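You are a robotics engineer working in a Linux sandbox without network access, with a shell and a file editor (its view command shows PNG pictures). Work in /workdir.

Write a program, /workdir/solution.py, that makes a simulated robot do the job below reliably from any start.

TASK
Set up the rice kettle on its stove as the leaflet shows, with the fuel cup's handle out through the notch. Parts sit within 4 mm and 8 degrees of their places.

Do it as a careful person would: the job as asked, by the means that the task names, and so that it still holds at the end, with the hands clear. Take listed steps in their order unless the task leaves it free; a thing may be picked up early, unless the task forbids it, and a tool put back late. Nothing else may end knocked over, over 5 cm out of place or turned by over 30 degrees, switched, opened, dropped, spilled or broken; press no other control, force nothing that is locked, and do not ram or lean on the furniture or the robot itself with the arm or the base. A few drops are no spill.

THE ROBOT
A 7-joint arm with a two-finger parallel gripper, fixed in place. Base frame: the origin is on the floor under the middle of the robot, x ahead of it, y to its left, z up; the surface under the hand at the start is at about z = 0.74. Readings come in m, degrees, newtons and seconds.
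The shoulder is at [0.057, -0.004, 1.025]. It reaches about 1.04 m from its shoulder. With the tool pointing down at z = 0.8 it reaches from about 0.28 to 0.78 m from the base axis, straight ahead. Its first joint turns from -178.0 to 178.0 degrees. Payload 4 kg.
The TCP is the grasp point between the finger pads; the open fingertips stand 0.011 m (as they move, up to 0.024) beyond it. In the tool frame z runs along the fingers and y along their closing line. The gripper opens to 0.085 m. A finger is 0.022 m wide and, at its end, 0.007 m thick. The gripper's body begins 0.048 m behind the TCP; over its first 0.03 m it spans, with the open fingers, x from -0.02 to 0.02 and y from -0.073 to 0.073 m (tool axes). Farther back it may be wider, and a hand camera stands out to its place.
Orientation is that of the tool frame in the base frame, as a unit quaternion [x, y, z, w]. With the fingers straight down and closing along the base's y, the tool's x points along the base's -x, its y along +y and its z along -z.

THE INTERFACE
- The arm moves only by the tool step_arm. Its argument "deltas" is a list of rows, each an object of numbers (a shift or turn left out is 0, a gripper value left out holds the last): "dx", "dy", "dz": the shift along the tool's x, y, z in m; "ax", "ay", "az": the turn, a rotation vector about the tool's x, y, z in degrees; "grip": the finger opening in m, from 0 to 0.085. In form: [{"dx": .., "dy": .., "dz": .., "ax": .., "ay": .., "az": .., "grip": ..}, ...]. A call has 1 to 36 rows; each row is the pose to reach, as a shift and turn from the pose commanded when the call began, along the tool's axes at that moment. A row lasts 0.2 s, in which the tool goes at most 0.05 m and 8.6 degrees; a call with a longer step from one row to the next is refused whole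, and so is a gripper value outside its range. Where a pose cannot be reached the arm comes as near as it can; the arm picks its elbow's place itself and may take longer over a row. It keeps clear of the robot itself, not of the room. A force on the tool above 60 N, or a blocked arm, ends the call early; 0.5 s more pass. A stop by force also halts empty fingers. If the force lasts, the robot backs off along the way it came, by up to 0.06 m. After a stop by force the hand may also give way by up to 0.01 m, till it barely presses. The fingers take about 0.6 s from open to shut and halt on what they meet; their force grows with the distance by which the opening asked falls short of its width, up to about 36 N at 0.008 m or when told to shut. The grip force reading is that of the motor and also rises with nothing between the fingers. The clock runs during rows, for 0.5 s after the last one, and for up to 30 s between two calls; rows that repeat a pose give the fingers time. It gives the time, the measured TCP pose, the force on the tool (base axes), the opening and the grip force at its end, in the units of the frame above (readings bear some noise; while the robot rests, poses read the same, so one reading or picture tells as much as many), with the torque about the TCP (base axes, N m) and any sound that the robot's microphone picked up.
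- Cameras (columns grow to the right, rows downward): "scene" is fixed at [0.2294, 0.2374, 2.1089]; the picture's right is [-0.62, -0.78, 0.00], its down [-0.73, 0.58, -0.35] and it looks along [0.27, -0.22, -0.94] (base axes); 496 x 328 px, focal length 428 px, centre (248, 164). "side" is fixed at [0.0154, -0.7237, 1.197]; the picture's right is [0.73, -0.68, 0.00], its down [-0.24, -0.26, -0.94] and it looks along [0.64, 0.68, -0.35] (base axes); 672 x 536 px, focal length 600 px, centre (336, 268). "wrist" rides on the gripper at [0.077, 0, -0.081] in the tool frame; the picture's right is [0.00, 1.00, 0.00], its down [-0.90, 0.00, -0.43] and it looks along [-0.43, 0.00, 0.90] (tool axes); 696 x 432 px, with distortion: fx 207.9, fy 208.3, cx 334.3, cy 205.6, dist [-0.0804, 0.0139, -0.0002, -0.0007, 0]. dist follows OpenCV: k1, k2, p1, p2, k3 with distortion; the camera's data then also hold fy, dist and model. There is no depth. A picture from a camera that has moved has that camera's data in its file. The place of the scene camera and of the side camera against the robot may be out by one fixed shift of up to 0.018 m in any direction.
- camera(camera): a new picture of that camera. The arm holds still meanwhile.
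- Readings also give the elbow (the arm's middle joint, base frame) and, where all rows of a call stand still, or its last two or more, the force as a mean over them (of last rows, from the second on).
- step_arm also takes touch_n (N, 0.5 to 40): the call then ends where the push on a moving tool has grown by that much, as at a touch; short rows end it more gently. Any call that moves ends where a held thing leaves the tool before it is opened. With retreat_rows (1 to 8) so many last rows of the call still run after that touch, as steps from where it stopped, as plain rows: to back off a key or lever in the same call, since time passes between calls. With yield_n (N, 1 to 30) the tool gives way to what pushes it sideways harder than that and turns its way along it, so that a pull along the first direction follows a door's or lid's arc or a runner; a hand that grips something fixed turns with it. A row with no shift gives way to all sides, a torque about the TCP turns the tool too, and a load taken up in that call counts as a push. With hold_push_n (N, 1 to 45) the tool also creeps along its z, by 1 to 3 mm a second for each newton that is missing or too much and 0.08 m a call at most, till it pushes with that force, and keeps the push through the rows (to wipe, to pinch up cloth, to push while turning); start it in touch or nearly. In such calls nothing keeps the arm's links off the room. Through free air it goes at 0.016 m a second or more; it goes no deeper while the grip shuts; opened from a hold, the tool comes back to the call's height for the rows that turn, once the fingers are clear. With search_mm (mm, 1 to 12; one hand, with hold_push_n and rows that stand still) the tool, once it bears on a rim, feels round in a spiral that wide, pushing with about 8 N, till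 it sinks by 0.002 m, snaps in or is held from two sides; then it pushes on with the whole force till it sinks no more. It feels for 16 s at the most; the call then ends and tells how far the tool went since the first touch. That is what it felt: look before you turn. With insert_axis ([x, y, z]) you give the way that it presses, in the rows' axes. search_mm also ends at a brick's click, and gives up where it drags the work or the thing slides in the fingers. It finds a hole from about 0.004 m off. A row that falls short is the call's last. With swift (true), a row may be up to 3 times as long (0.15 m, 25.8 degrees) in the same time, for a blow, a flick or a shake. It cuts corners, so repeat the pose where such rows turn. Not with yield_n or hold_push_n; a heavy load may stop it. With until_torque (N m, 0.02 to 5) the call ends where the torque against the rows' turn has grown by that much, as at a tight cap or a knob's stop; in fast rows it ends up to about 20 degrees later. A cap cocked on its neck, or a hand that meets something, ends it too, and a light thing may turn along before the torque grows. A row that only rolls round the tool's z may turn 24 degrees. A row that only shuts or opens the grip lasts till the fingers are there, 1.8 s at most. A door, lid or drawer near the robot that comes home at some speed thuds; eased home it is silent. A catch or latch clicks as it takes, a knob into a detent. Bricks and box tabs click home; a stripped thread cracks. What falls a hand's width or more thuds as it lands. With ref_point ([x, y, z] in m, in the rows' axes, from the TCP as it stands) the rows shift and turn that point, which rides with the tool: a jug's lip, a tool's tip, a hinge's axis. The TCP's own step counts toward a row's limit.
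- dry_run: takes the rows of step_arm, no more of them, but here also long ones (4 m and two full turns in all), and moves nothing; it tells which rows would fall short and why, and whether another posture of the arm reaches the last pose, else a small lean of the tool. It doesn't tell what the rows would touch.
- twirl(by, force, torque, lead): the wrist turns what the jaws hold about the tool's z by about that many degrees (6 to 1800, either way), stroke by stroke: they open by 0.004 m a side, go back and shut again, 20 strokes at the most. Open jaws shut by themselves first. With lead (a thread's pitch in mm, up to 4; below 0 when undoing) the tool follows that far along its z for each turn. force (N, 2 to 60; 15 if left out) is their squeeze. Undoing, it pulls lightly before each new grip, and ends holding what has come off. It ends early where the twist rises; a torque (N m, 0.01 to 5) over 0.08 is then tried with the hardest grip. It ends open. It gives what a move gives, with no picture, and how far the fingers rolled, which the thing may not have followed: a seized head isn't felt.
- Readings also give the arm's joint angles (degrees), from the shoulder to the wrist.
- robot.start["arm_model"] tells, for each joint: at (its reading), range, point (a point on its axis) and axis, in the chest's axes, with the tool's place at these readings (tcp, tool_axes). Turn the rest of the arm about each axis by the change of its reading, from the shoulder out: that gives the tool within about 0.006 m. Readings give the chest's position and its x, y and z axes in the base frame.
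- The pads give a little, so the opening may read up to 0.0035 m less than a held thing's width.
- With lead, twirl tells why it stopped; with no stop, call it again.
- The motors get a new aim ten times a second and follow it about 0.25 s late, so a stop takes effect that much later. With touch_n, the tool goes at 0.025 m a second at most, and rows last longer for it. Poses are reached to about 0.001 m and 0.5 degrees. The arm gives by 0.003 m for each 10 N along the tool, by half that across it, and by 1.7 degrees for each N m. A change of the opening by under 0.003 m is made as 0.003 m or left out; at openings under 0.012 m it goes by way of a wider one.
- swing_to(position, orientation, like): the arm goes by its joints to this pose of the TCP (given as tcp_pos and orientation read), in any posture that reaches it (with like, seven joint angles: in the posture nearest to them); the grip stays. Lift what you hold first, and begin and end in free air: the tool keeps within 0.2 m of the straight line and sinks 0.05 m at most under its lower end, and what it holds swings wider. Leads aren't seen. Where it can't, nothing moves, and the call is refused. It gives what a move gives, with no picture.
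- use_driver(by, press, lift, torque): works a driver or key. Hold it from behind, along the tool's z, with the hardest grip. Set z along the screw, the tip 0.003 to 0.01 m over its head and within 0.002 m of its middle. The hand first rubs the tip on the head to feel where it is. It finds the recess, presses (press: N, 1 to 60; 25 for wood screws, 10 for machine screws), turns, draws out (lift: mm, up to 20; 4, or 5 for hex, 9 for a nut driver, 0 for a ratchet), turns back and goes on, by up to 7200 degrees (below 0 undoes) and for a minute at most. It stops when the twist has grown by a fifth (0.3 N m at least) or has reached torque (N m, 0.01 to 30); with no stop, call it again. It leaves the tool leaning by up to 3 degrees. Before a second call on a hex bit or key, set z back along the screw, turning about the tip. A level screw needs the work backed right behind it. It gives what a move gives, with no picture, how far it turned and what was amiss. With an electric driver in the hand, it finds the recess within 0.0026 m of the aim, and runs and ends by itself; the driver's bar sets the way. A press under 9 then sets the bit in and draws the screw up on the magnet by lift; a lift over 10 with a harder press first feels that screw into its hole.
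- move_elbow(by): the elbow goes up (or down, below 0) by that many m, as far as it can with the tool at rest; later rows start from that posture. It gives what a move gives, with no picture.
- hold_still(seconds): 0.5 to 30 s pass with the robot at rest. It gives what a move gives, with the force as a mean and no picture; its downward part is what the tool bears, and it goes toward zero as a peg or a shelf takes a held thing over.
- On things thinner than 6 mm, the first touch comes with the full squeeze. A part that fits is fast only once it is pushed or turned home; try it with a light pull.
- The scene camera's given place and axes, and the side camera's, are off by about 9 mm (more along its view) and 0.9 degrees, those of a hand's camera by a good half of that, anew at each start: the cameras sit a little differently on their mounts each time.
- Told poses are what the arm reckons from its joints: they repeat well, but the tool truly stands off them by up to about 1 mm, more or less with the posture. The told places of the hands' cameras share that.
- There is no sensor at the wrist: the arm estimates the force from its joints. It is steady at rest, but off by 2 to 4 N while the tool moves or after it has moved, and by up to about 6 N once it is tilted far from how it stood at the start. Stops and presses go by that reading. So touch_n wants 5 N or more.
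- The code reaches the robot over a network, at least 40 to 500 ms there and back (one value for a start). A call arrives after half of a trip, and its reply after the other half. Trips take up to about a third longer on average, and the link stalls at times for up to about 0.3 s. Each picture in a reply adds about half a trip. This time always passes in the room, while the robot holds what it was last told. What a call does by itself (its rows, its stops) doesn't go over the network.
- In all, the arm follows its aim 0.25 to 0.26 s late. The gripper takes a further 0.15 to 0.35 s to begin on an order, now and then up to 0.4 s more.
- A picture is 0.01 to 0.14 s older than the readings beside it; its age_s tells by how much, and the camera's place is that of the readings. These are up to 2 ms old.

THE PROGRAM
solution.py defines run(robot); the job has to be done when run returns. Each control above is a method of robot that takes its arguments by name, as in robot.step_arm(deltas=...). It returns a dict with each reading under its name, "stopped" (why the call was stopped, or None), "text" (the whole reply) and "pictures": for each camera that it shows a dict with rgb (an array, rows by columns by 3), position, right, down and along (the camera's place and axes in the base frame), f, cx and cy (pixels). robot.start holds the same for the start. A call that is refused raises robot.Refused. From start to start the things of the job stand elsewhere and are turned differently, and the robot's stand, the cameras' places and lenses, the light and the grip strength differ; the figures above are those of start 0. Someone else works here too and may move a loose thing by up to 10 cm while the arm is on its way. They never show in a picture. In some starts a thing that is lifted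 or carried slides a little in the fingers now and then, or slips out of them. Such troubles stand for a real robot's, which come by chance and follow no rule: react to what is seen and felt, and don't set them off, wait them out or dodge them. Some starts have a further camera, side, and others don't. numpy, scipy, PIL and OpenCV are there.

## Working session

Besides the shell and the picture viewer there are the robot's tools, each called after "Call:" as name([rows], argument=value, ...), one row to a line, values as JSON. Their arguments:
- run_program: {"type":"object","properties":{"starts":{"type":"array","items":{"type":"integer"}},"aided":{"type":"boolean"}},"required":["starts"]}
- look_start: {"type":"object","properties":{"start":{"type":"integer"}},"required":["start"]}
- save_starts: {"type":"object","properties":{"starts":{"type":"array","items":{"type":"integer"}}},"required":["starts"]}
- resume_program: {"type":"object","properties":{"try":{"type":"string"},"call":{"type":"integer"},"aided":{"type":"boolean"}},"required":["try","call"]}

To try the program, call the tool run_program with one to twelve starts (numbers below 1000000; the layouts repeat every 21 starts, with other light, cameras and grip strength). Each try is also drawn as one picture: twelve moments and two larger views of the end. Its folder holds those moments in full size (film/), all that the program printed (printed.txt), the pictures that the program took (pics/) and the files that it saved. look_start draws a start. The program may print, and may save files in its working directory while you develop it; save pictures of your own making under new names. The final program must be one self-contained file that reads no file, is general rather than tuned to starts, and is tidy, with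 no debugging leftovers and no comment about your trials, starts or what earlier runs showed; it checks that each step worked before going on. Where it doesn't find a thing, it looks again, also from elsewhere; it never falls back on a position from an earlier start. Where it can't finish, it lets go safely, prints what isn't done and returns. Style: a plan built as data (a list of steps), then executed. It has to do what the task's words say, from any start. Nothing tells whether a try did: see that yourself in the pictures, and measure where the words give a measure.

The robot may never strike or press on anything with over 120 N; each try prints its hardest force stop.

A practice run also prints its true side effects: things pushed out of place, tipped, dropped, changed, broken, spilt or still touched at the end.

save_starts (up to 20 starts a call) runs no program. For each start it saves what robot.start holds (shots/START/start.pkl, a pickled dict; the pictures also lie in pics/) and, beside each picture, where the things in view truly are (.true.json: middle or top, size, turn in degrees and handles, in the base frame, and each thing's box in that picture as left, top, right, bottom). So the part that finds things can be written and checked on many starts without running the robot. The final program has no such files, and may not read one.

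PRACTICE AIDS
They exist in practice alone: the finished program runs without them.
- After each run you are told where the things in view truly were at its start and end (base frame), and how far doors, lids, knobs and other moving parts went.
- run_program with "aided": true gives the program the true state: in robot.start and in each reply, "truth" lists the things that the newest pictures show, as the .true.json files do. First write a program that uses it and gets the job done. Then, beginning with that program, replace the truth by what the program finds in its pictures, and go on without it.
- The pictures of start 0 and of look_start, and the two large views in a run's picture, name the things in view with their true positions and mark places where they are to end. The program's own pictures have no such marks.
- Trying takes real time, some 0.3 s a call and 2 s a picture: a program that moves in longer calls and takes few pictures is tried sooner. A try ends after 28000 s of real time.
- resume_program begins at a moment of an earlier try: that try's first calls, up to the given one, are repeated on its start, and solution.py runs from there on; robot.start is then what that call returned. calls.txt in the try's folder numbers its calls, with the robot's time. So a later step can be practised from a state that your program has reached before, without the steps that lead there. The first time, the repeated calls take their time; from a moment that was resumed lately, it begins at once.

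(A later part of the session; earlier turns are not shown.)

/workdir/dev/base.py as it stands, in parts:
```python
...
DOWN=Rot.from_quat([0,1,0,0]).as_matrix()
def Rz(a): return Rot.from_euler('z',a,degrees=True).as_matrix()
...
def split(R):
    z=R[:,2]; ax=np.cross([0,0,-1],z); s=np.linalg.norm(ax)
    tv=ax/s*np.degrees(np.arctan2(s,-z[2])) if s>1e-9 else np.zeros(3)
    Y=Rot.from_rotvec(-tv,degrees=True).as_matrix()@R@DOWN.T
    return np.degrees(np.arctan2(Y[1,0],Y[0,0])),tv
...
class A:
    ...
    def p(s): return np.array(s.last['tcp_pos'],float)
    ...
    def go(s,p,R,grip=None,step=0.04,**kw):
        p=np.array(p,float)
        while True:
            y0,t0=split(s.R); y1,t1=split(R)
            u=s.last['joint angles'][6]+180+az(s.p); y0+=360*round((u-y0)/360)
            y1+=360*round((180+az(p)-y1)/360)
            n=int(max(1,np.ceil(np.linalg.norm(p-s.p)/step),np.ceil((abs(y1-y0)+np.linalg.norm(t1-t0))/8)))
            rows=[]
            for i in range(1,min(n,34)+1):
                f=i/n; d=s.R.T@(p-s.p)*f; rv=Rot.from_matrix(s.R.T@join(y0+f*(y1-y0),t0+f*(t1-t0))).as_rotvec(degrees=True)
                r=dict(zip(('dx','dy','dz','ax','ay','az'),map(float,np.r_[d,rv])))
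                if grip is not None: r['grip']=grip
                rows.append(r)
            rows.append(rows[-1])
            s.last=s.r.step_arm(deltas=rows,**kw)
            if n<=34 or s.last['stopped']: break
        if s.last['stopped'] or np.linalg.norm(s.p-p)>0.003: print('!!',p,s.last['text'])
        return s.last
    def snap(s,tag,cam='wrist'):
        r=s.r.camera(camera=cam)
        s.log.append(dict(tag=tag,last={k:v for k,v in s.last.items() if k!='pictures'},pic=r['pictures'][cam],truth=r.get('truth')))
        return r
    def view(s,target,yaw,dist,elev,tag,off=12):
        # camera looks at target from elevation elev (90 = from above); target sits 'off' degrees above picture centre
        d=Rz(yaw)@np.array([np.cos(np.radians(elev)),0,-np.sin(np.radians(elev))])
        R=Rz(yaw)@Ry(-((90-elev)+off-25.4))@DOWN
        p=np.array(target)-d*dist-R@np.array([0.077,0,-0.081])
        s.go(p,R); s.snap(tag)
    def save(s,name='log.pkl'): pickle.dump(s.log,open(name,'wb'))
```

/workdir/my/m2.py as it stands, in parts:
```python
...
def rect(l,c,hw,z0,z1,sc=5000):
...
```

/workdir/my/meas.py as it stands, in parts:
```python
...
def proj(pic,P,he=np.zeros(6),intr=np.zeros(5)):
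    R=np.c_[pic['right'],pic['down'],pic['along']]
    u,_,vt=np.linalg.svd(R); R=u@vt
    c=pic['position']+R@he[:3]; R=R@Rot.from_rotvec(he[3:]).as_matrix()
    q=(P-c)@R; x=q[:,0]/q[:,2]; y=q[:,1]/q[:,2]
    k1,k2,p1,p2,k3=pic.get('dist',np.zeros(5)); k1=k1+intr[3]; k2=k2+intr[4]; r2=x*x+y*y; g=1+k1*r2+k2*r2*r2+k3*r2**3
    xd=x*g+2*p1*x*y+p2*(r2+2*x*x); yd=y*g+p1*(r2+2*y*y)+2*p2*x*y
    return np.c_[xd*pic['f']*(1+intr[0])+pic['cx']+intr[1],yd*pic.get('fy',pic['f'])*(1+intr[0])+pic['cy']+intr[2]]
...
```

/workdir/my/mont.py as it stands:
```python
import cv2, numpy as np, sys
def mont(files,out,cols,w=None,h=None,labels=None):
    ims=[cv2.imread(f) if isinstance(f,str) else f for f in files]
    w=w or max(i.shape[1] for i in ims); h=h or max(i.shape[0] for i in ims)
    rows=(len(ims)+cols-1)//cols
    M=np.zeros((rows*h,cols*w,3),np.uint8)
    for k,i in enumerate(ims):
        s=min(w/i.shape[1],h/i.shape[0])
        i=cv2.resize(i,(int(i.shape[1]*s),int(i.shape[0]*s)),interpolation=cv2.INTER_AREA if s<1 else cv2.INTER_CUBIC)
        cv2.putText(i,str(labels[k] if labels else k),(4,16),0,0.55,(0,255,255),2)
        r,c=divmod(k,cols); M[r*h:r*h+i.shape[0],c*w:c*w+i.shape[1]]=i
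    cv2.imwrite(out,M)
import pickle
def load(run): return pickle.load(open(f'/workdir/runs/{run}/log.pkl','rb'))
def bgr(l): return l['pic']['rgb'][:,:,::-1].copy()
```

View /workdir/my/a.png

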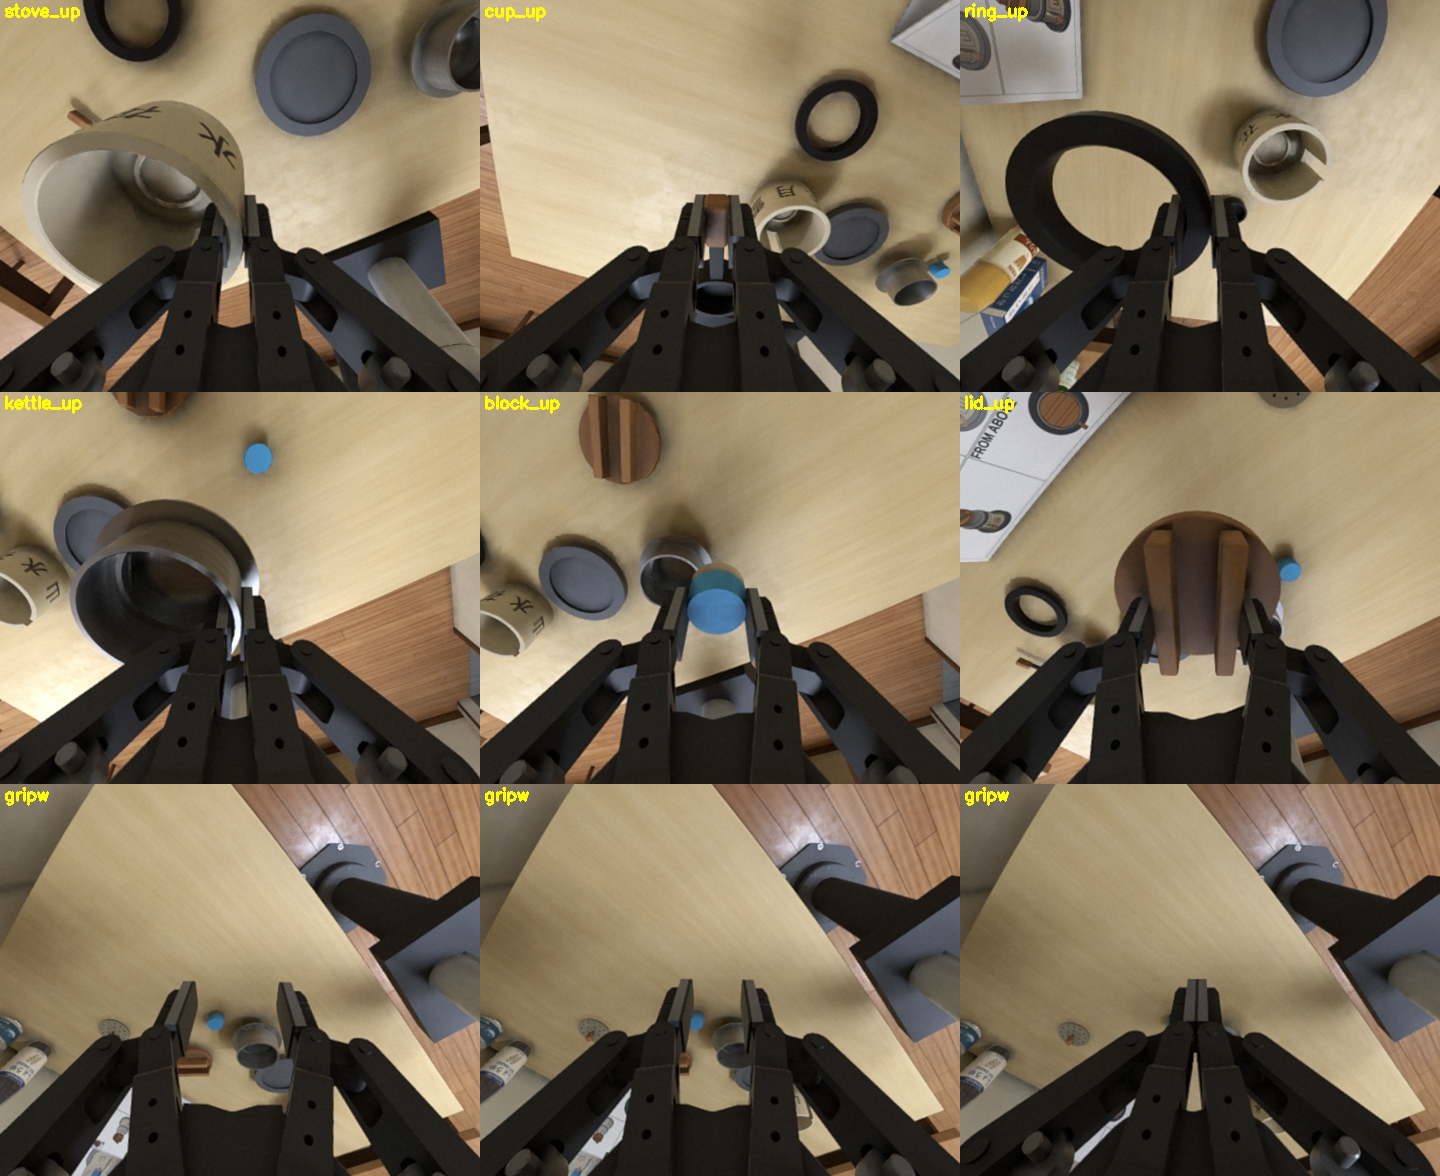

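```bash
cd /workdir && cat dev/base.py > solution.py; cat >> solution.py <<'E'
def run(robot):
    a=A(robot)
    def info(t): print(t,a.last['tcp_pos'],a.last['width'],a.last['wrist_force'],a.last['stopped'])
    def u(a): return np.array([np.cos(np.radians(a)),np.sin(np.radians(a)),0])
    a.go([0.5,0.1,1.05],Rz(270)@DOWN); r=a.snap('t')
    T={t['name'].split()[-1]:t for t in r['truth']}
    a.go([0.5,-0.2,1.05],Rz(90)@DOWN); r=a.snap('t')
    T.update({t['name'].split()[-1]:t for t in r['truth']})
    S=np.array(T['slab']['centre']); S[2]=0
    for yaw,el,off in ((60,90,20),(150,70,30),(240,75,0),(300,65,10)):
        a.view(S+[0,0,0.759],yaw,0.24,el,'slab',off=off)
    for n,seat in (('stove',0.751),('cup',0.759),('block',0.762),('ring',0.823),('kettle',0.814),('insert',0.845),('lid',0.88)):
        c=np.array(T[n]['centre']); ty=T[n]['yaw']; c[2]=0; turn=0
        if n=='stove': yaw=ty; p=c+u(yaw+90)*0.054; p[2]=0.812; o=0.035; turn=180-(ty-90)
        if n=='cup': yaw=ty-90; p=c+u(ty-90)*0.043; p[2]=0.775; o=0.035; c=c-u(ty-90)*0.035; turn=180-(ty-90)
        if n=='ring': yaw=100; p=c+u(yaw+90)*0.053; p[2]=0.769; o=0.04
        if n=='kettle': yaw=100; p=c+u(yaw+90)*0.044; p[2]=0.810; o=0.03
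        if n=='block': yaw=150; p=c.copy(); p[2]=0.783; o=0.05
        if n=='insert': yaw=150; p=c.copy(); p[2]=0.780; o=0.035
        if n=='lid': yaw=ty+180; p=c.copy(); p[2]=0.783; o=0.07; turn=90-ty
        R=Rz(yaw)@DOWN
        a.go([p[0]-0.03,p[1]*0.95,0.99],R,grip=o); a.last=robot.move_elbow(by=0.3)
        a.go(p+[0,0,0.07],R); a.snap(n+'_look')
        if n in('insert','stove'):
            a.view(c+[0,0,p[2]-0.02],yaw,0.17,88,n,off=20); a.go(p+[0,0,0.07],R)
        a.go(p+[0,0,0.03],R); a.go(p,R,touch_n=8); a.snap(n+'_pre')
        a.last=robot.step_arm(deltas=[dict(grip=0)]); info(n+' shut')
        a.go(p+[0,0,0.08],R); a.snap(n+'_up'); h=max(seat+0.06,0.84)+p[2]-0.74
        a.go([p[0]-0.03,p[1]*0.95,h],R)
        q=S+Rz(turn)@(p-c)+[0,0,seat-0.74]; R=Rz(turn)@R
        a.go([q[0],q[1],h],R); a.snap(n+'_over')
        hv={'stove':0.02,'cup':0.085,'block':0.035,'insert':0.05,'kettle':0.04}.get(n,0.02)
        a.go(q+[0,0,hv],R); a.go(q+[0,0,hv],R); a.snap(n+'_hover'); print('aim',q.round(4))
        a.go(q-[0,0,0.02],R,touch_n=7,step=0.004); info(n+' placed'); a.snap(n+'_set')
        a.last=robot.step_arm(deltas=[dict(grip=min(o,a.last['width']+0.012))]); info(n+' open')
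        a.go(a.p+[0,0,0.09],R); r=a.snap(n+'_after')
        print([(t['name'],t['centre'],t['foot_top_z'],t['yaw'],t['tilt']) for t in r['truth'] if t['name'].endswith(n)])
    a.save()
E
sed -i "s/print('!!',p,s.last\['text'\])/print('!!',p,s.last['stopped'])/" solution.py dev/base.py
```

```text
(no output)
```

Call:
run_program(starts=[5], aided=true)

```text
start 5: the program ran to its end; ended at 200 s after 165 calls; force stops 0; side effects: none; picture: runs/005_start5/film.png
truly, at the start (base frame, m): round stove slab middle [0.524, -0.016, 0.749], turned 74.0 degrees; clay stove middle [0.445, 0.179, 0.78], turned 167.0 degrees; iron fuel cup middle [0.577, 0.361, 0.753], turned 5.0 degrees; blue fuel block middle [0.341, -0.069, 0.755], turned 171.0 degrees; iron stove ring middle [0.643, 0.176, 0.749], turned -172.0 degrees; flanged rice kettle middle [0.616, -0.198, 0.776], turned -91.0 degrees; steamer insert middle [0.634, -0.395, 0.755], turned 99.0 degrees; wooden kettle lid middle [0.746, -0.048, 0.761], turned -46.0 degrees
truly, at the end (base frame, m): round stove slab middle [0.524, -0.017, 0.749], turned 74.0 degrees; clay stove middle [0.525, -0.015, 0.792], turned -89.0 degrees; iron fuel cup middle [0.49, -0.016, 0.773], turned -90.0 degrees; blue fuel block middle [0.524, -0.016, 0.783], turned 170.0 degrees; iron stove ring middle [0.524, -0.016, 0.833], turned -172.0 degrees; flanged rice kettle middle [0.523, -0.016, 0.848], turned -90.0 degrees; steamer insert middle [0.525, -0.016, 0.861], turned 99.0 degrees; wooden kettle lid middle [0.524, -0.015, 0.899], turned 90.0 degrees
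g shut [0.5911, 0.1667, 0.7692] 0.0172 [1.2, -1.1, 1.9] None
aim [ 0.4718 -0.0252  0.852 ]
!! [ 0.47180519 -0.02520335  0.832     ] stopped in row 7: the force on the tool changed by as much as was asked; the commanded pose now lies on the row's line, as far along as the tool got
ring placed [0.4726, -0.0251, 0.8535] 0.0172 [1.3, -1.0, 0.1] stopped in row 7: the force on the tool changed by as much as was asked; the commanded pose now lies on the row's line, as far along as the tool got
ring open [0.4718, -0.0256, 0.8536] 0.0296 [1.6, -0.6, 0.6] None
[('iron stove ring', [0.524, -0.016, 0.833], [0.824, 0.842], -172.0, 0)]
kettle shut [0.5725, -0.2064, 0.8106] 0.0052 [0.3, -0.3, -0.5] None
aim [ 0.4807 -0.0236  0.884 ]
!! [ 0.48066846 -0.02364052  0.864     ] stopped in row 13: the force on the tool changed by as much as was asked; the commanded pose now lies on the row's line, as far along as the tool got
kettle placed [0.4808, -0.024, 0.8827] 0.0052 [1.4, -2.0, -1.1] stopped in row 13: the force on the tool changed by as much as was asked; the commanded pose now lies on the row's line, as far along as the tool got
kettle open [0.4809, -0.024, 0.883] 0.0168 [1.7, -1.6, 0.5] None
[('flanged rice kettle', [0.523, -0.016, 0.848], [0.812, 0.884], -90.0, 0)]
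insert shut [0.6338, -0.3946, 0.7793] 0.0156 [1.6, -0.7, 0.5] None
aim [ 0.524 -0.016  0.885]
!! [ 0.524 -0.016  0.865] stopped in row 15: the force on the tool changed by as much as was asked; the commanded pose now lies on the row's line, as far along as the tool got
insert placed [0.5243, -0.0162, 0.8852] 0.0156 [1.8, -1.6, 0.7] stopped in row 15: the force on the tool changed by as much as was asked; the commanded pose now lies on the row's line, as far along as the tool got
insert open [0.5243, -0.0162, 0.8852] 0.0276 [2.1, -1.5, 0.4] None
[('steamer insert', [0.525, -0.016, 0.861], [0.846, 0.876], 99.0, 0)]
lid shut [0.7463, -0.0484, 0.7834] 0.048 [3.4, -1.4, 0.8] None
aim [ 0.524 -0.016  0.923]
!! [ 0.524 -0.016  0.903] stopped in row 8: the force on the tool changed by as much as was asked; the commanded pose now lies on the row's line, as far along as the tool got
lid placed [0.5242, -0.016, 0.9212] 0.048 [1.1, 0.2, 1.4] stopped in row 8: the force on the tool changed by as much as was asked; the commanded pose now lies on the row's line, as far along as the tool got
lid open [0.5242, -0.016, 0.9212] 0.06 [1.5, -0.1, 0.8] None
[('wooden kettle lid', [0.524, -0.015, 0.899], [0.878, 0.92], 90.0, 0)]
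```

```bash
cd /workdir/my; grep -E "^(stove|cup|block|aim|\[\()" ../runs/005_start5/printed.txt | cut -c1-90 | head -15; python3 -c "
from mont import *
L=load('005_start5')
S=[l for l in L if l['tag'].endswith('_hover')]+[l for l in L if l['tag'] in ('insert','block_after','insert_after','insert_look','lid_after')]
mont([bgr(l)[20:340,134:534] for l in S],'a.png',4,440,352,labels=[l['tag'] for l in S])
"
```

```text
stove shut [0.4329, 0.1258, 0.8119] 0.0076 [1.4, 0.3, 0.8] None
aim [ 0.578 -0.016  0.823]
stove placed [0.5785, -0.0161, 0.8242] 0.0076 [0.7, -0.1, 0.2] stopped in row 7: the force
stove open [0.5778, -0.0166, 0.8244] 0.02 [1.2, -0.3, 1.9] None
[('clay stove', [0.525, -0.015, 0.792], [0.752, 0.832], -89.0, 0)]
cup shut [0.581, 0.3179, 0.7754] 0.014 [-0.7, -0.9, 1.7] None
aim [ 0.446 -0.016  0.794]
cup placed [0.446, -0.0162, 0.7932] 0.014 [0.7, -0.8, -1.4] stopped in row 24: the force o
cup open [0.4461, -0.0163, 0.7938] 0.026 [1.2, -2.0, -0.9] None
[('iron fuel cup', [0.49, -0.015, 0.773], [0.76, 0.787], -90.0, 0)]
block shut [0.3414, -0.0687, 0.7837] 0.036 [1.2, -0.5, 0.1] None
aim [ 0.524 -0.016  0.805]
block placed [0.5235, -0.016, 0.8119] 0.036 [1.3, -0.6, 0.7] stopped in row 10: the force 
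block open [0.5236, -0.0161, 0.8119] 0.0484 [1.5, -0.7, 0.0] None
[('blue fuel block', [0.524, -0.016, 0.783], [0.768, 0.798], 170.0, 0)]
```

View /workdir/my/a.png

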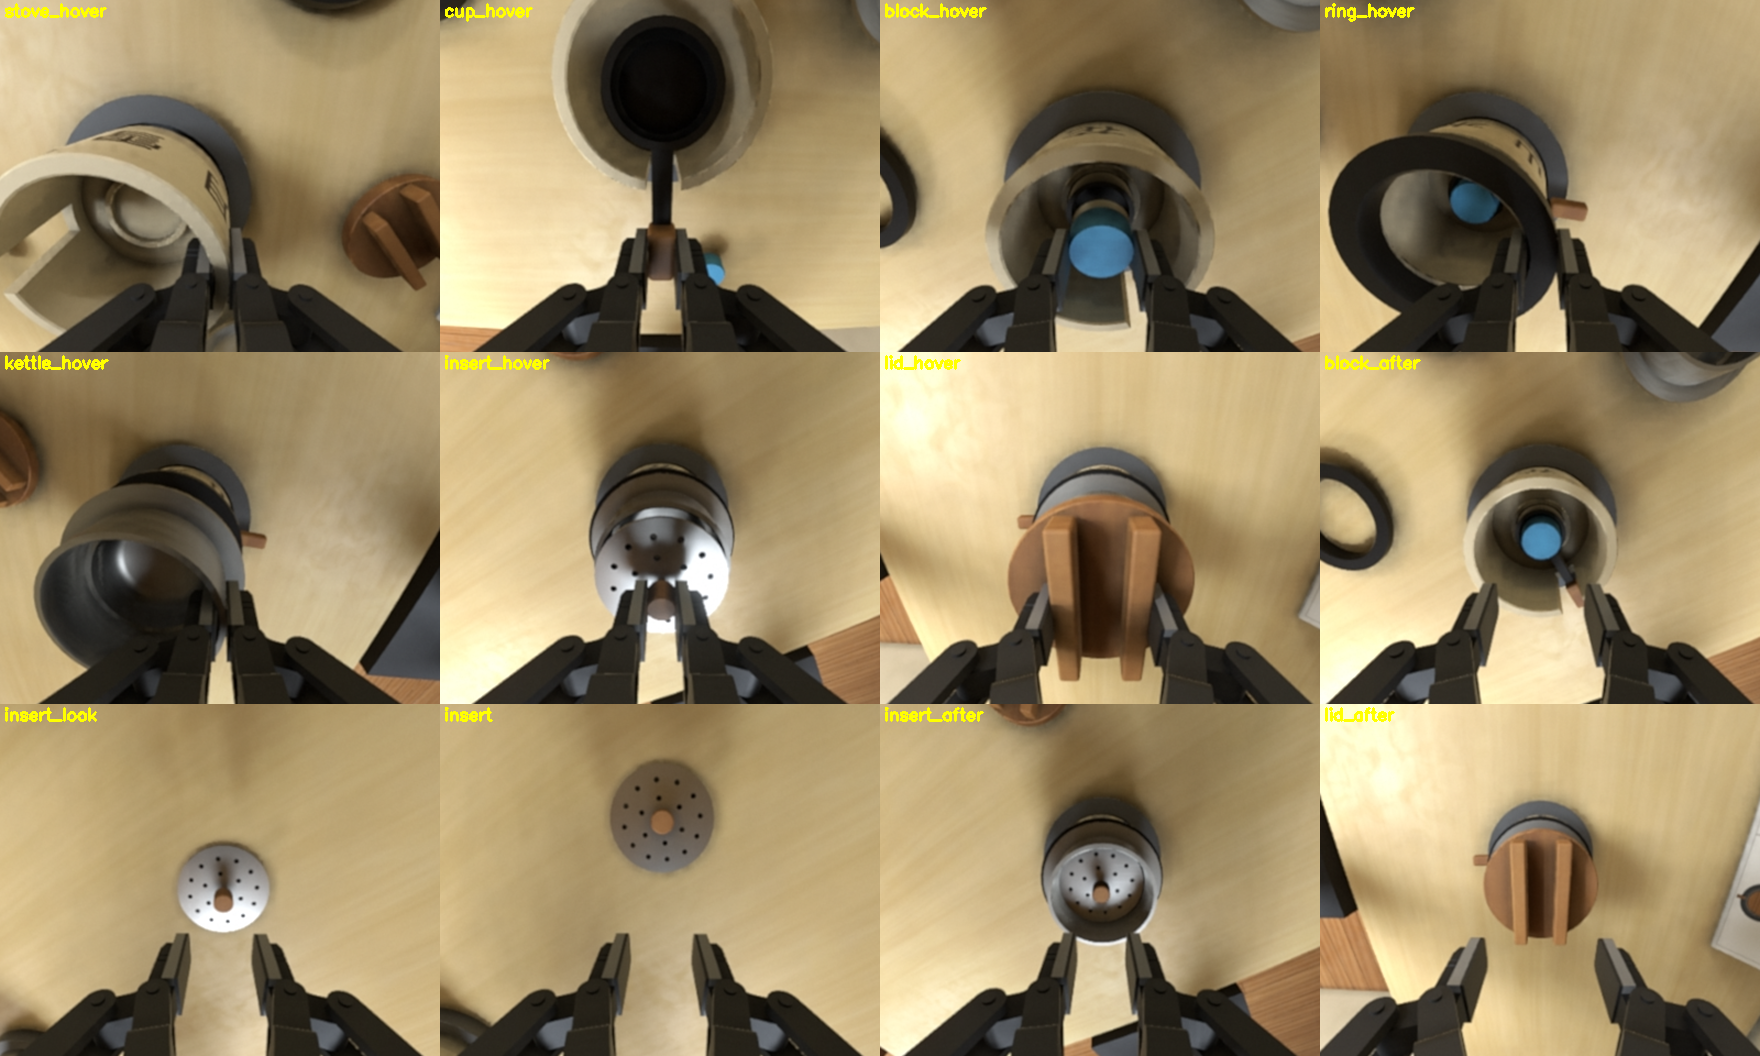

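```bash
cd /workdir/my; cat > m3.py <<'E'
from m2 import *
G=[l for l in L if l['tag']=='grip']
S=[l for l in L if l['tag'].endswith('_s')]
out=[rect(l,np.array(l['last']['tcp_pos']),0.075,-0.04,0.11,3000) for l in (G[0],S[8],G[3])]+[rect(G[7],np.array(G[7]['last']['tcp_pos']),0.11,-0.04,0.18,2045)]
L3=load('003_start0'); he,intr,cs=pickle.load(open('he0.pkl','rb'))
def top(l,c,z,yaw,hw=0.075,sc=3000):
    xs=np.arange(-hw,hw,1/sc); X,Y=np.meshgrid(xs,-xs); a=np.radians(yaw)
    P=np.c_[c[0]+X.ravel()*np.cos(a)-Y.ravel()*np.sin(a),c[1]+X.ravel()*np.sin(a)+Y.ravel()*np.cos(a),np.full(X.size,z)]
    uv=proj(l['pic'],P,he).reshape(*X.shape,2).astype('f')
    im=cv2.remap(bgr(l),uv[...,0],uv[...,1],cv2.INTER_CUBIC); im=(255*(im/255.)**0.7).astype(np.uint8); ov=im.copy()
    for x in np.arange(-0.1,0.1,0.01):
        u=int(round((x+hw)*sc)); col=(0,0,255) if abs(x)<1e-6 else (0,255,0)
        cv2.line(ov,(u,0),(u,999),col,1); cv2.line(ov,(0,u),(999,u),col,1)
    return cv2.addWeighted(im,0.75,ov,0.25,0)
out+=[top(L3[5],cs['stove'],0.82,-177),top(L3[11],[0.618,0.315],0.764,19),top(L3[25],[0.6724,-0.1986],0.782,52),top(L3[20],[0.4835,-0.162],0.812,0)]
mont(out,'a.png',4)
E
python3 m3.py
```

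```text
(no output)
```

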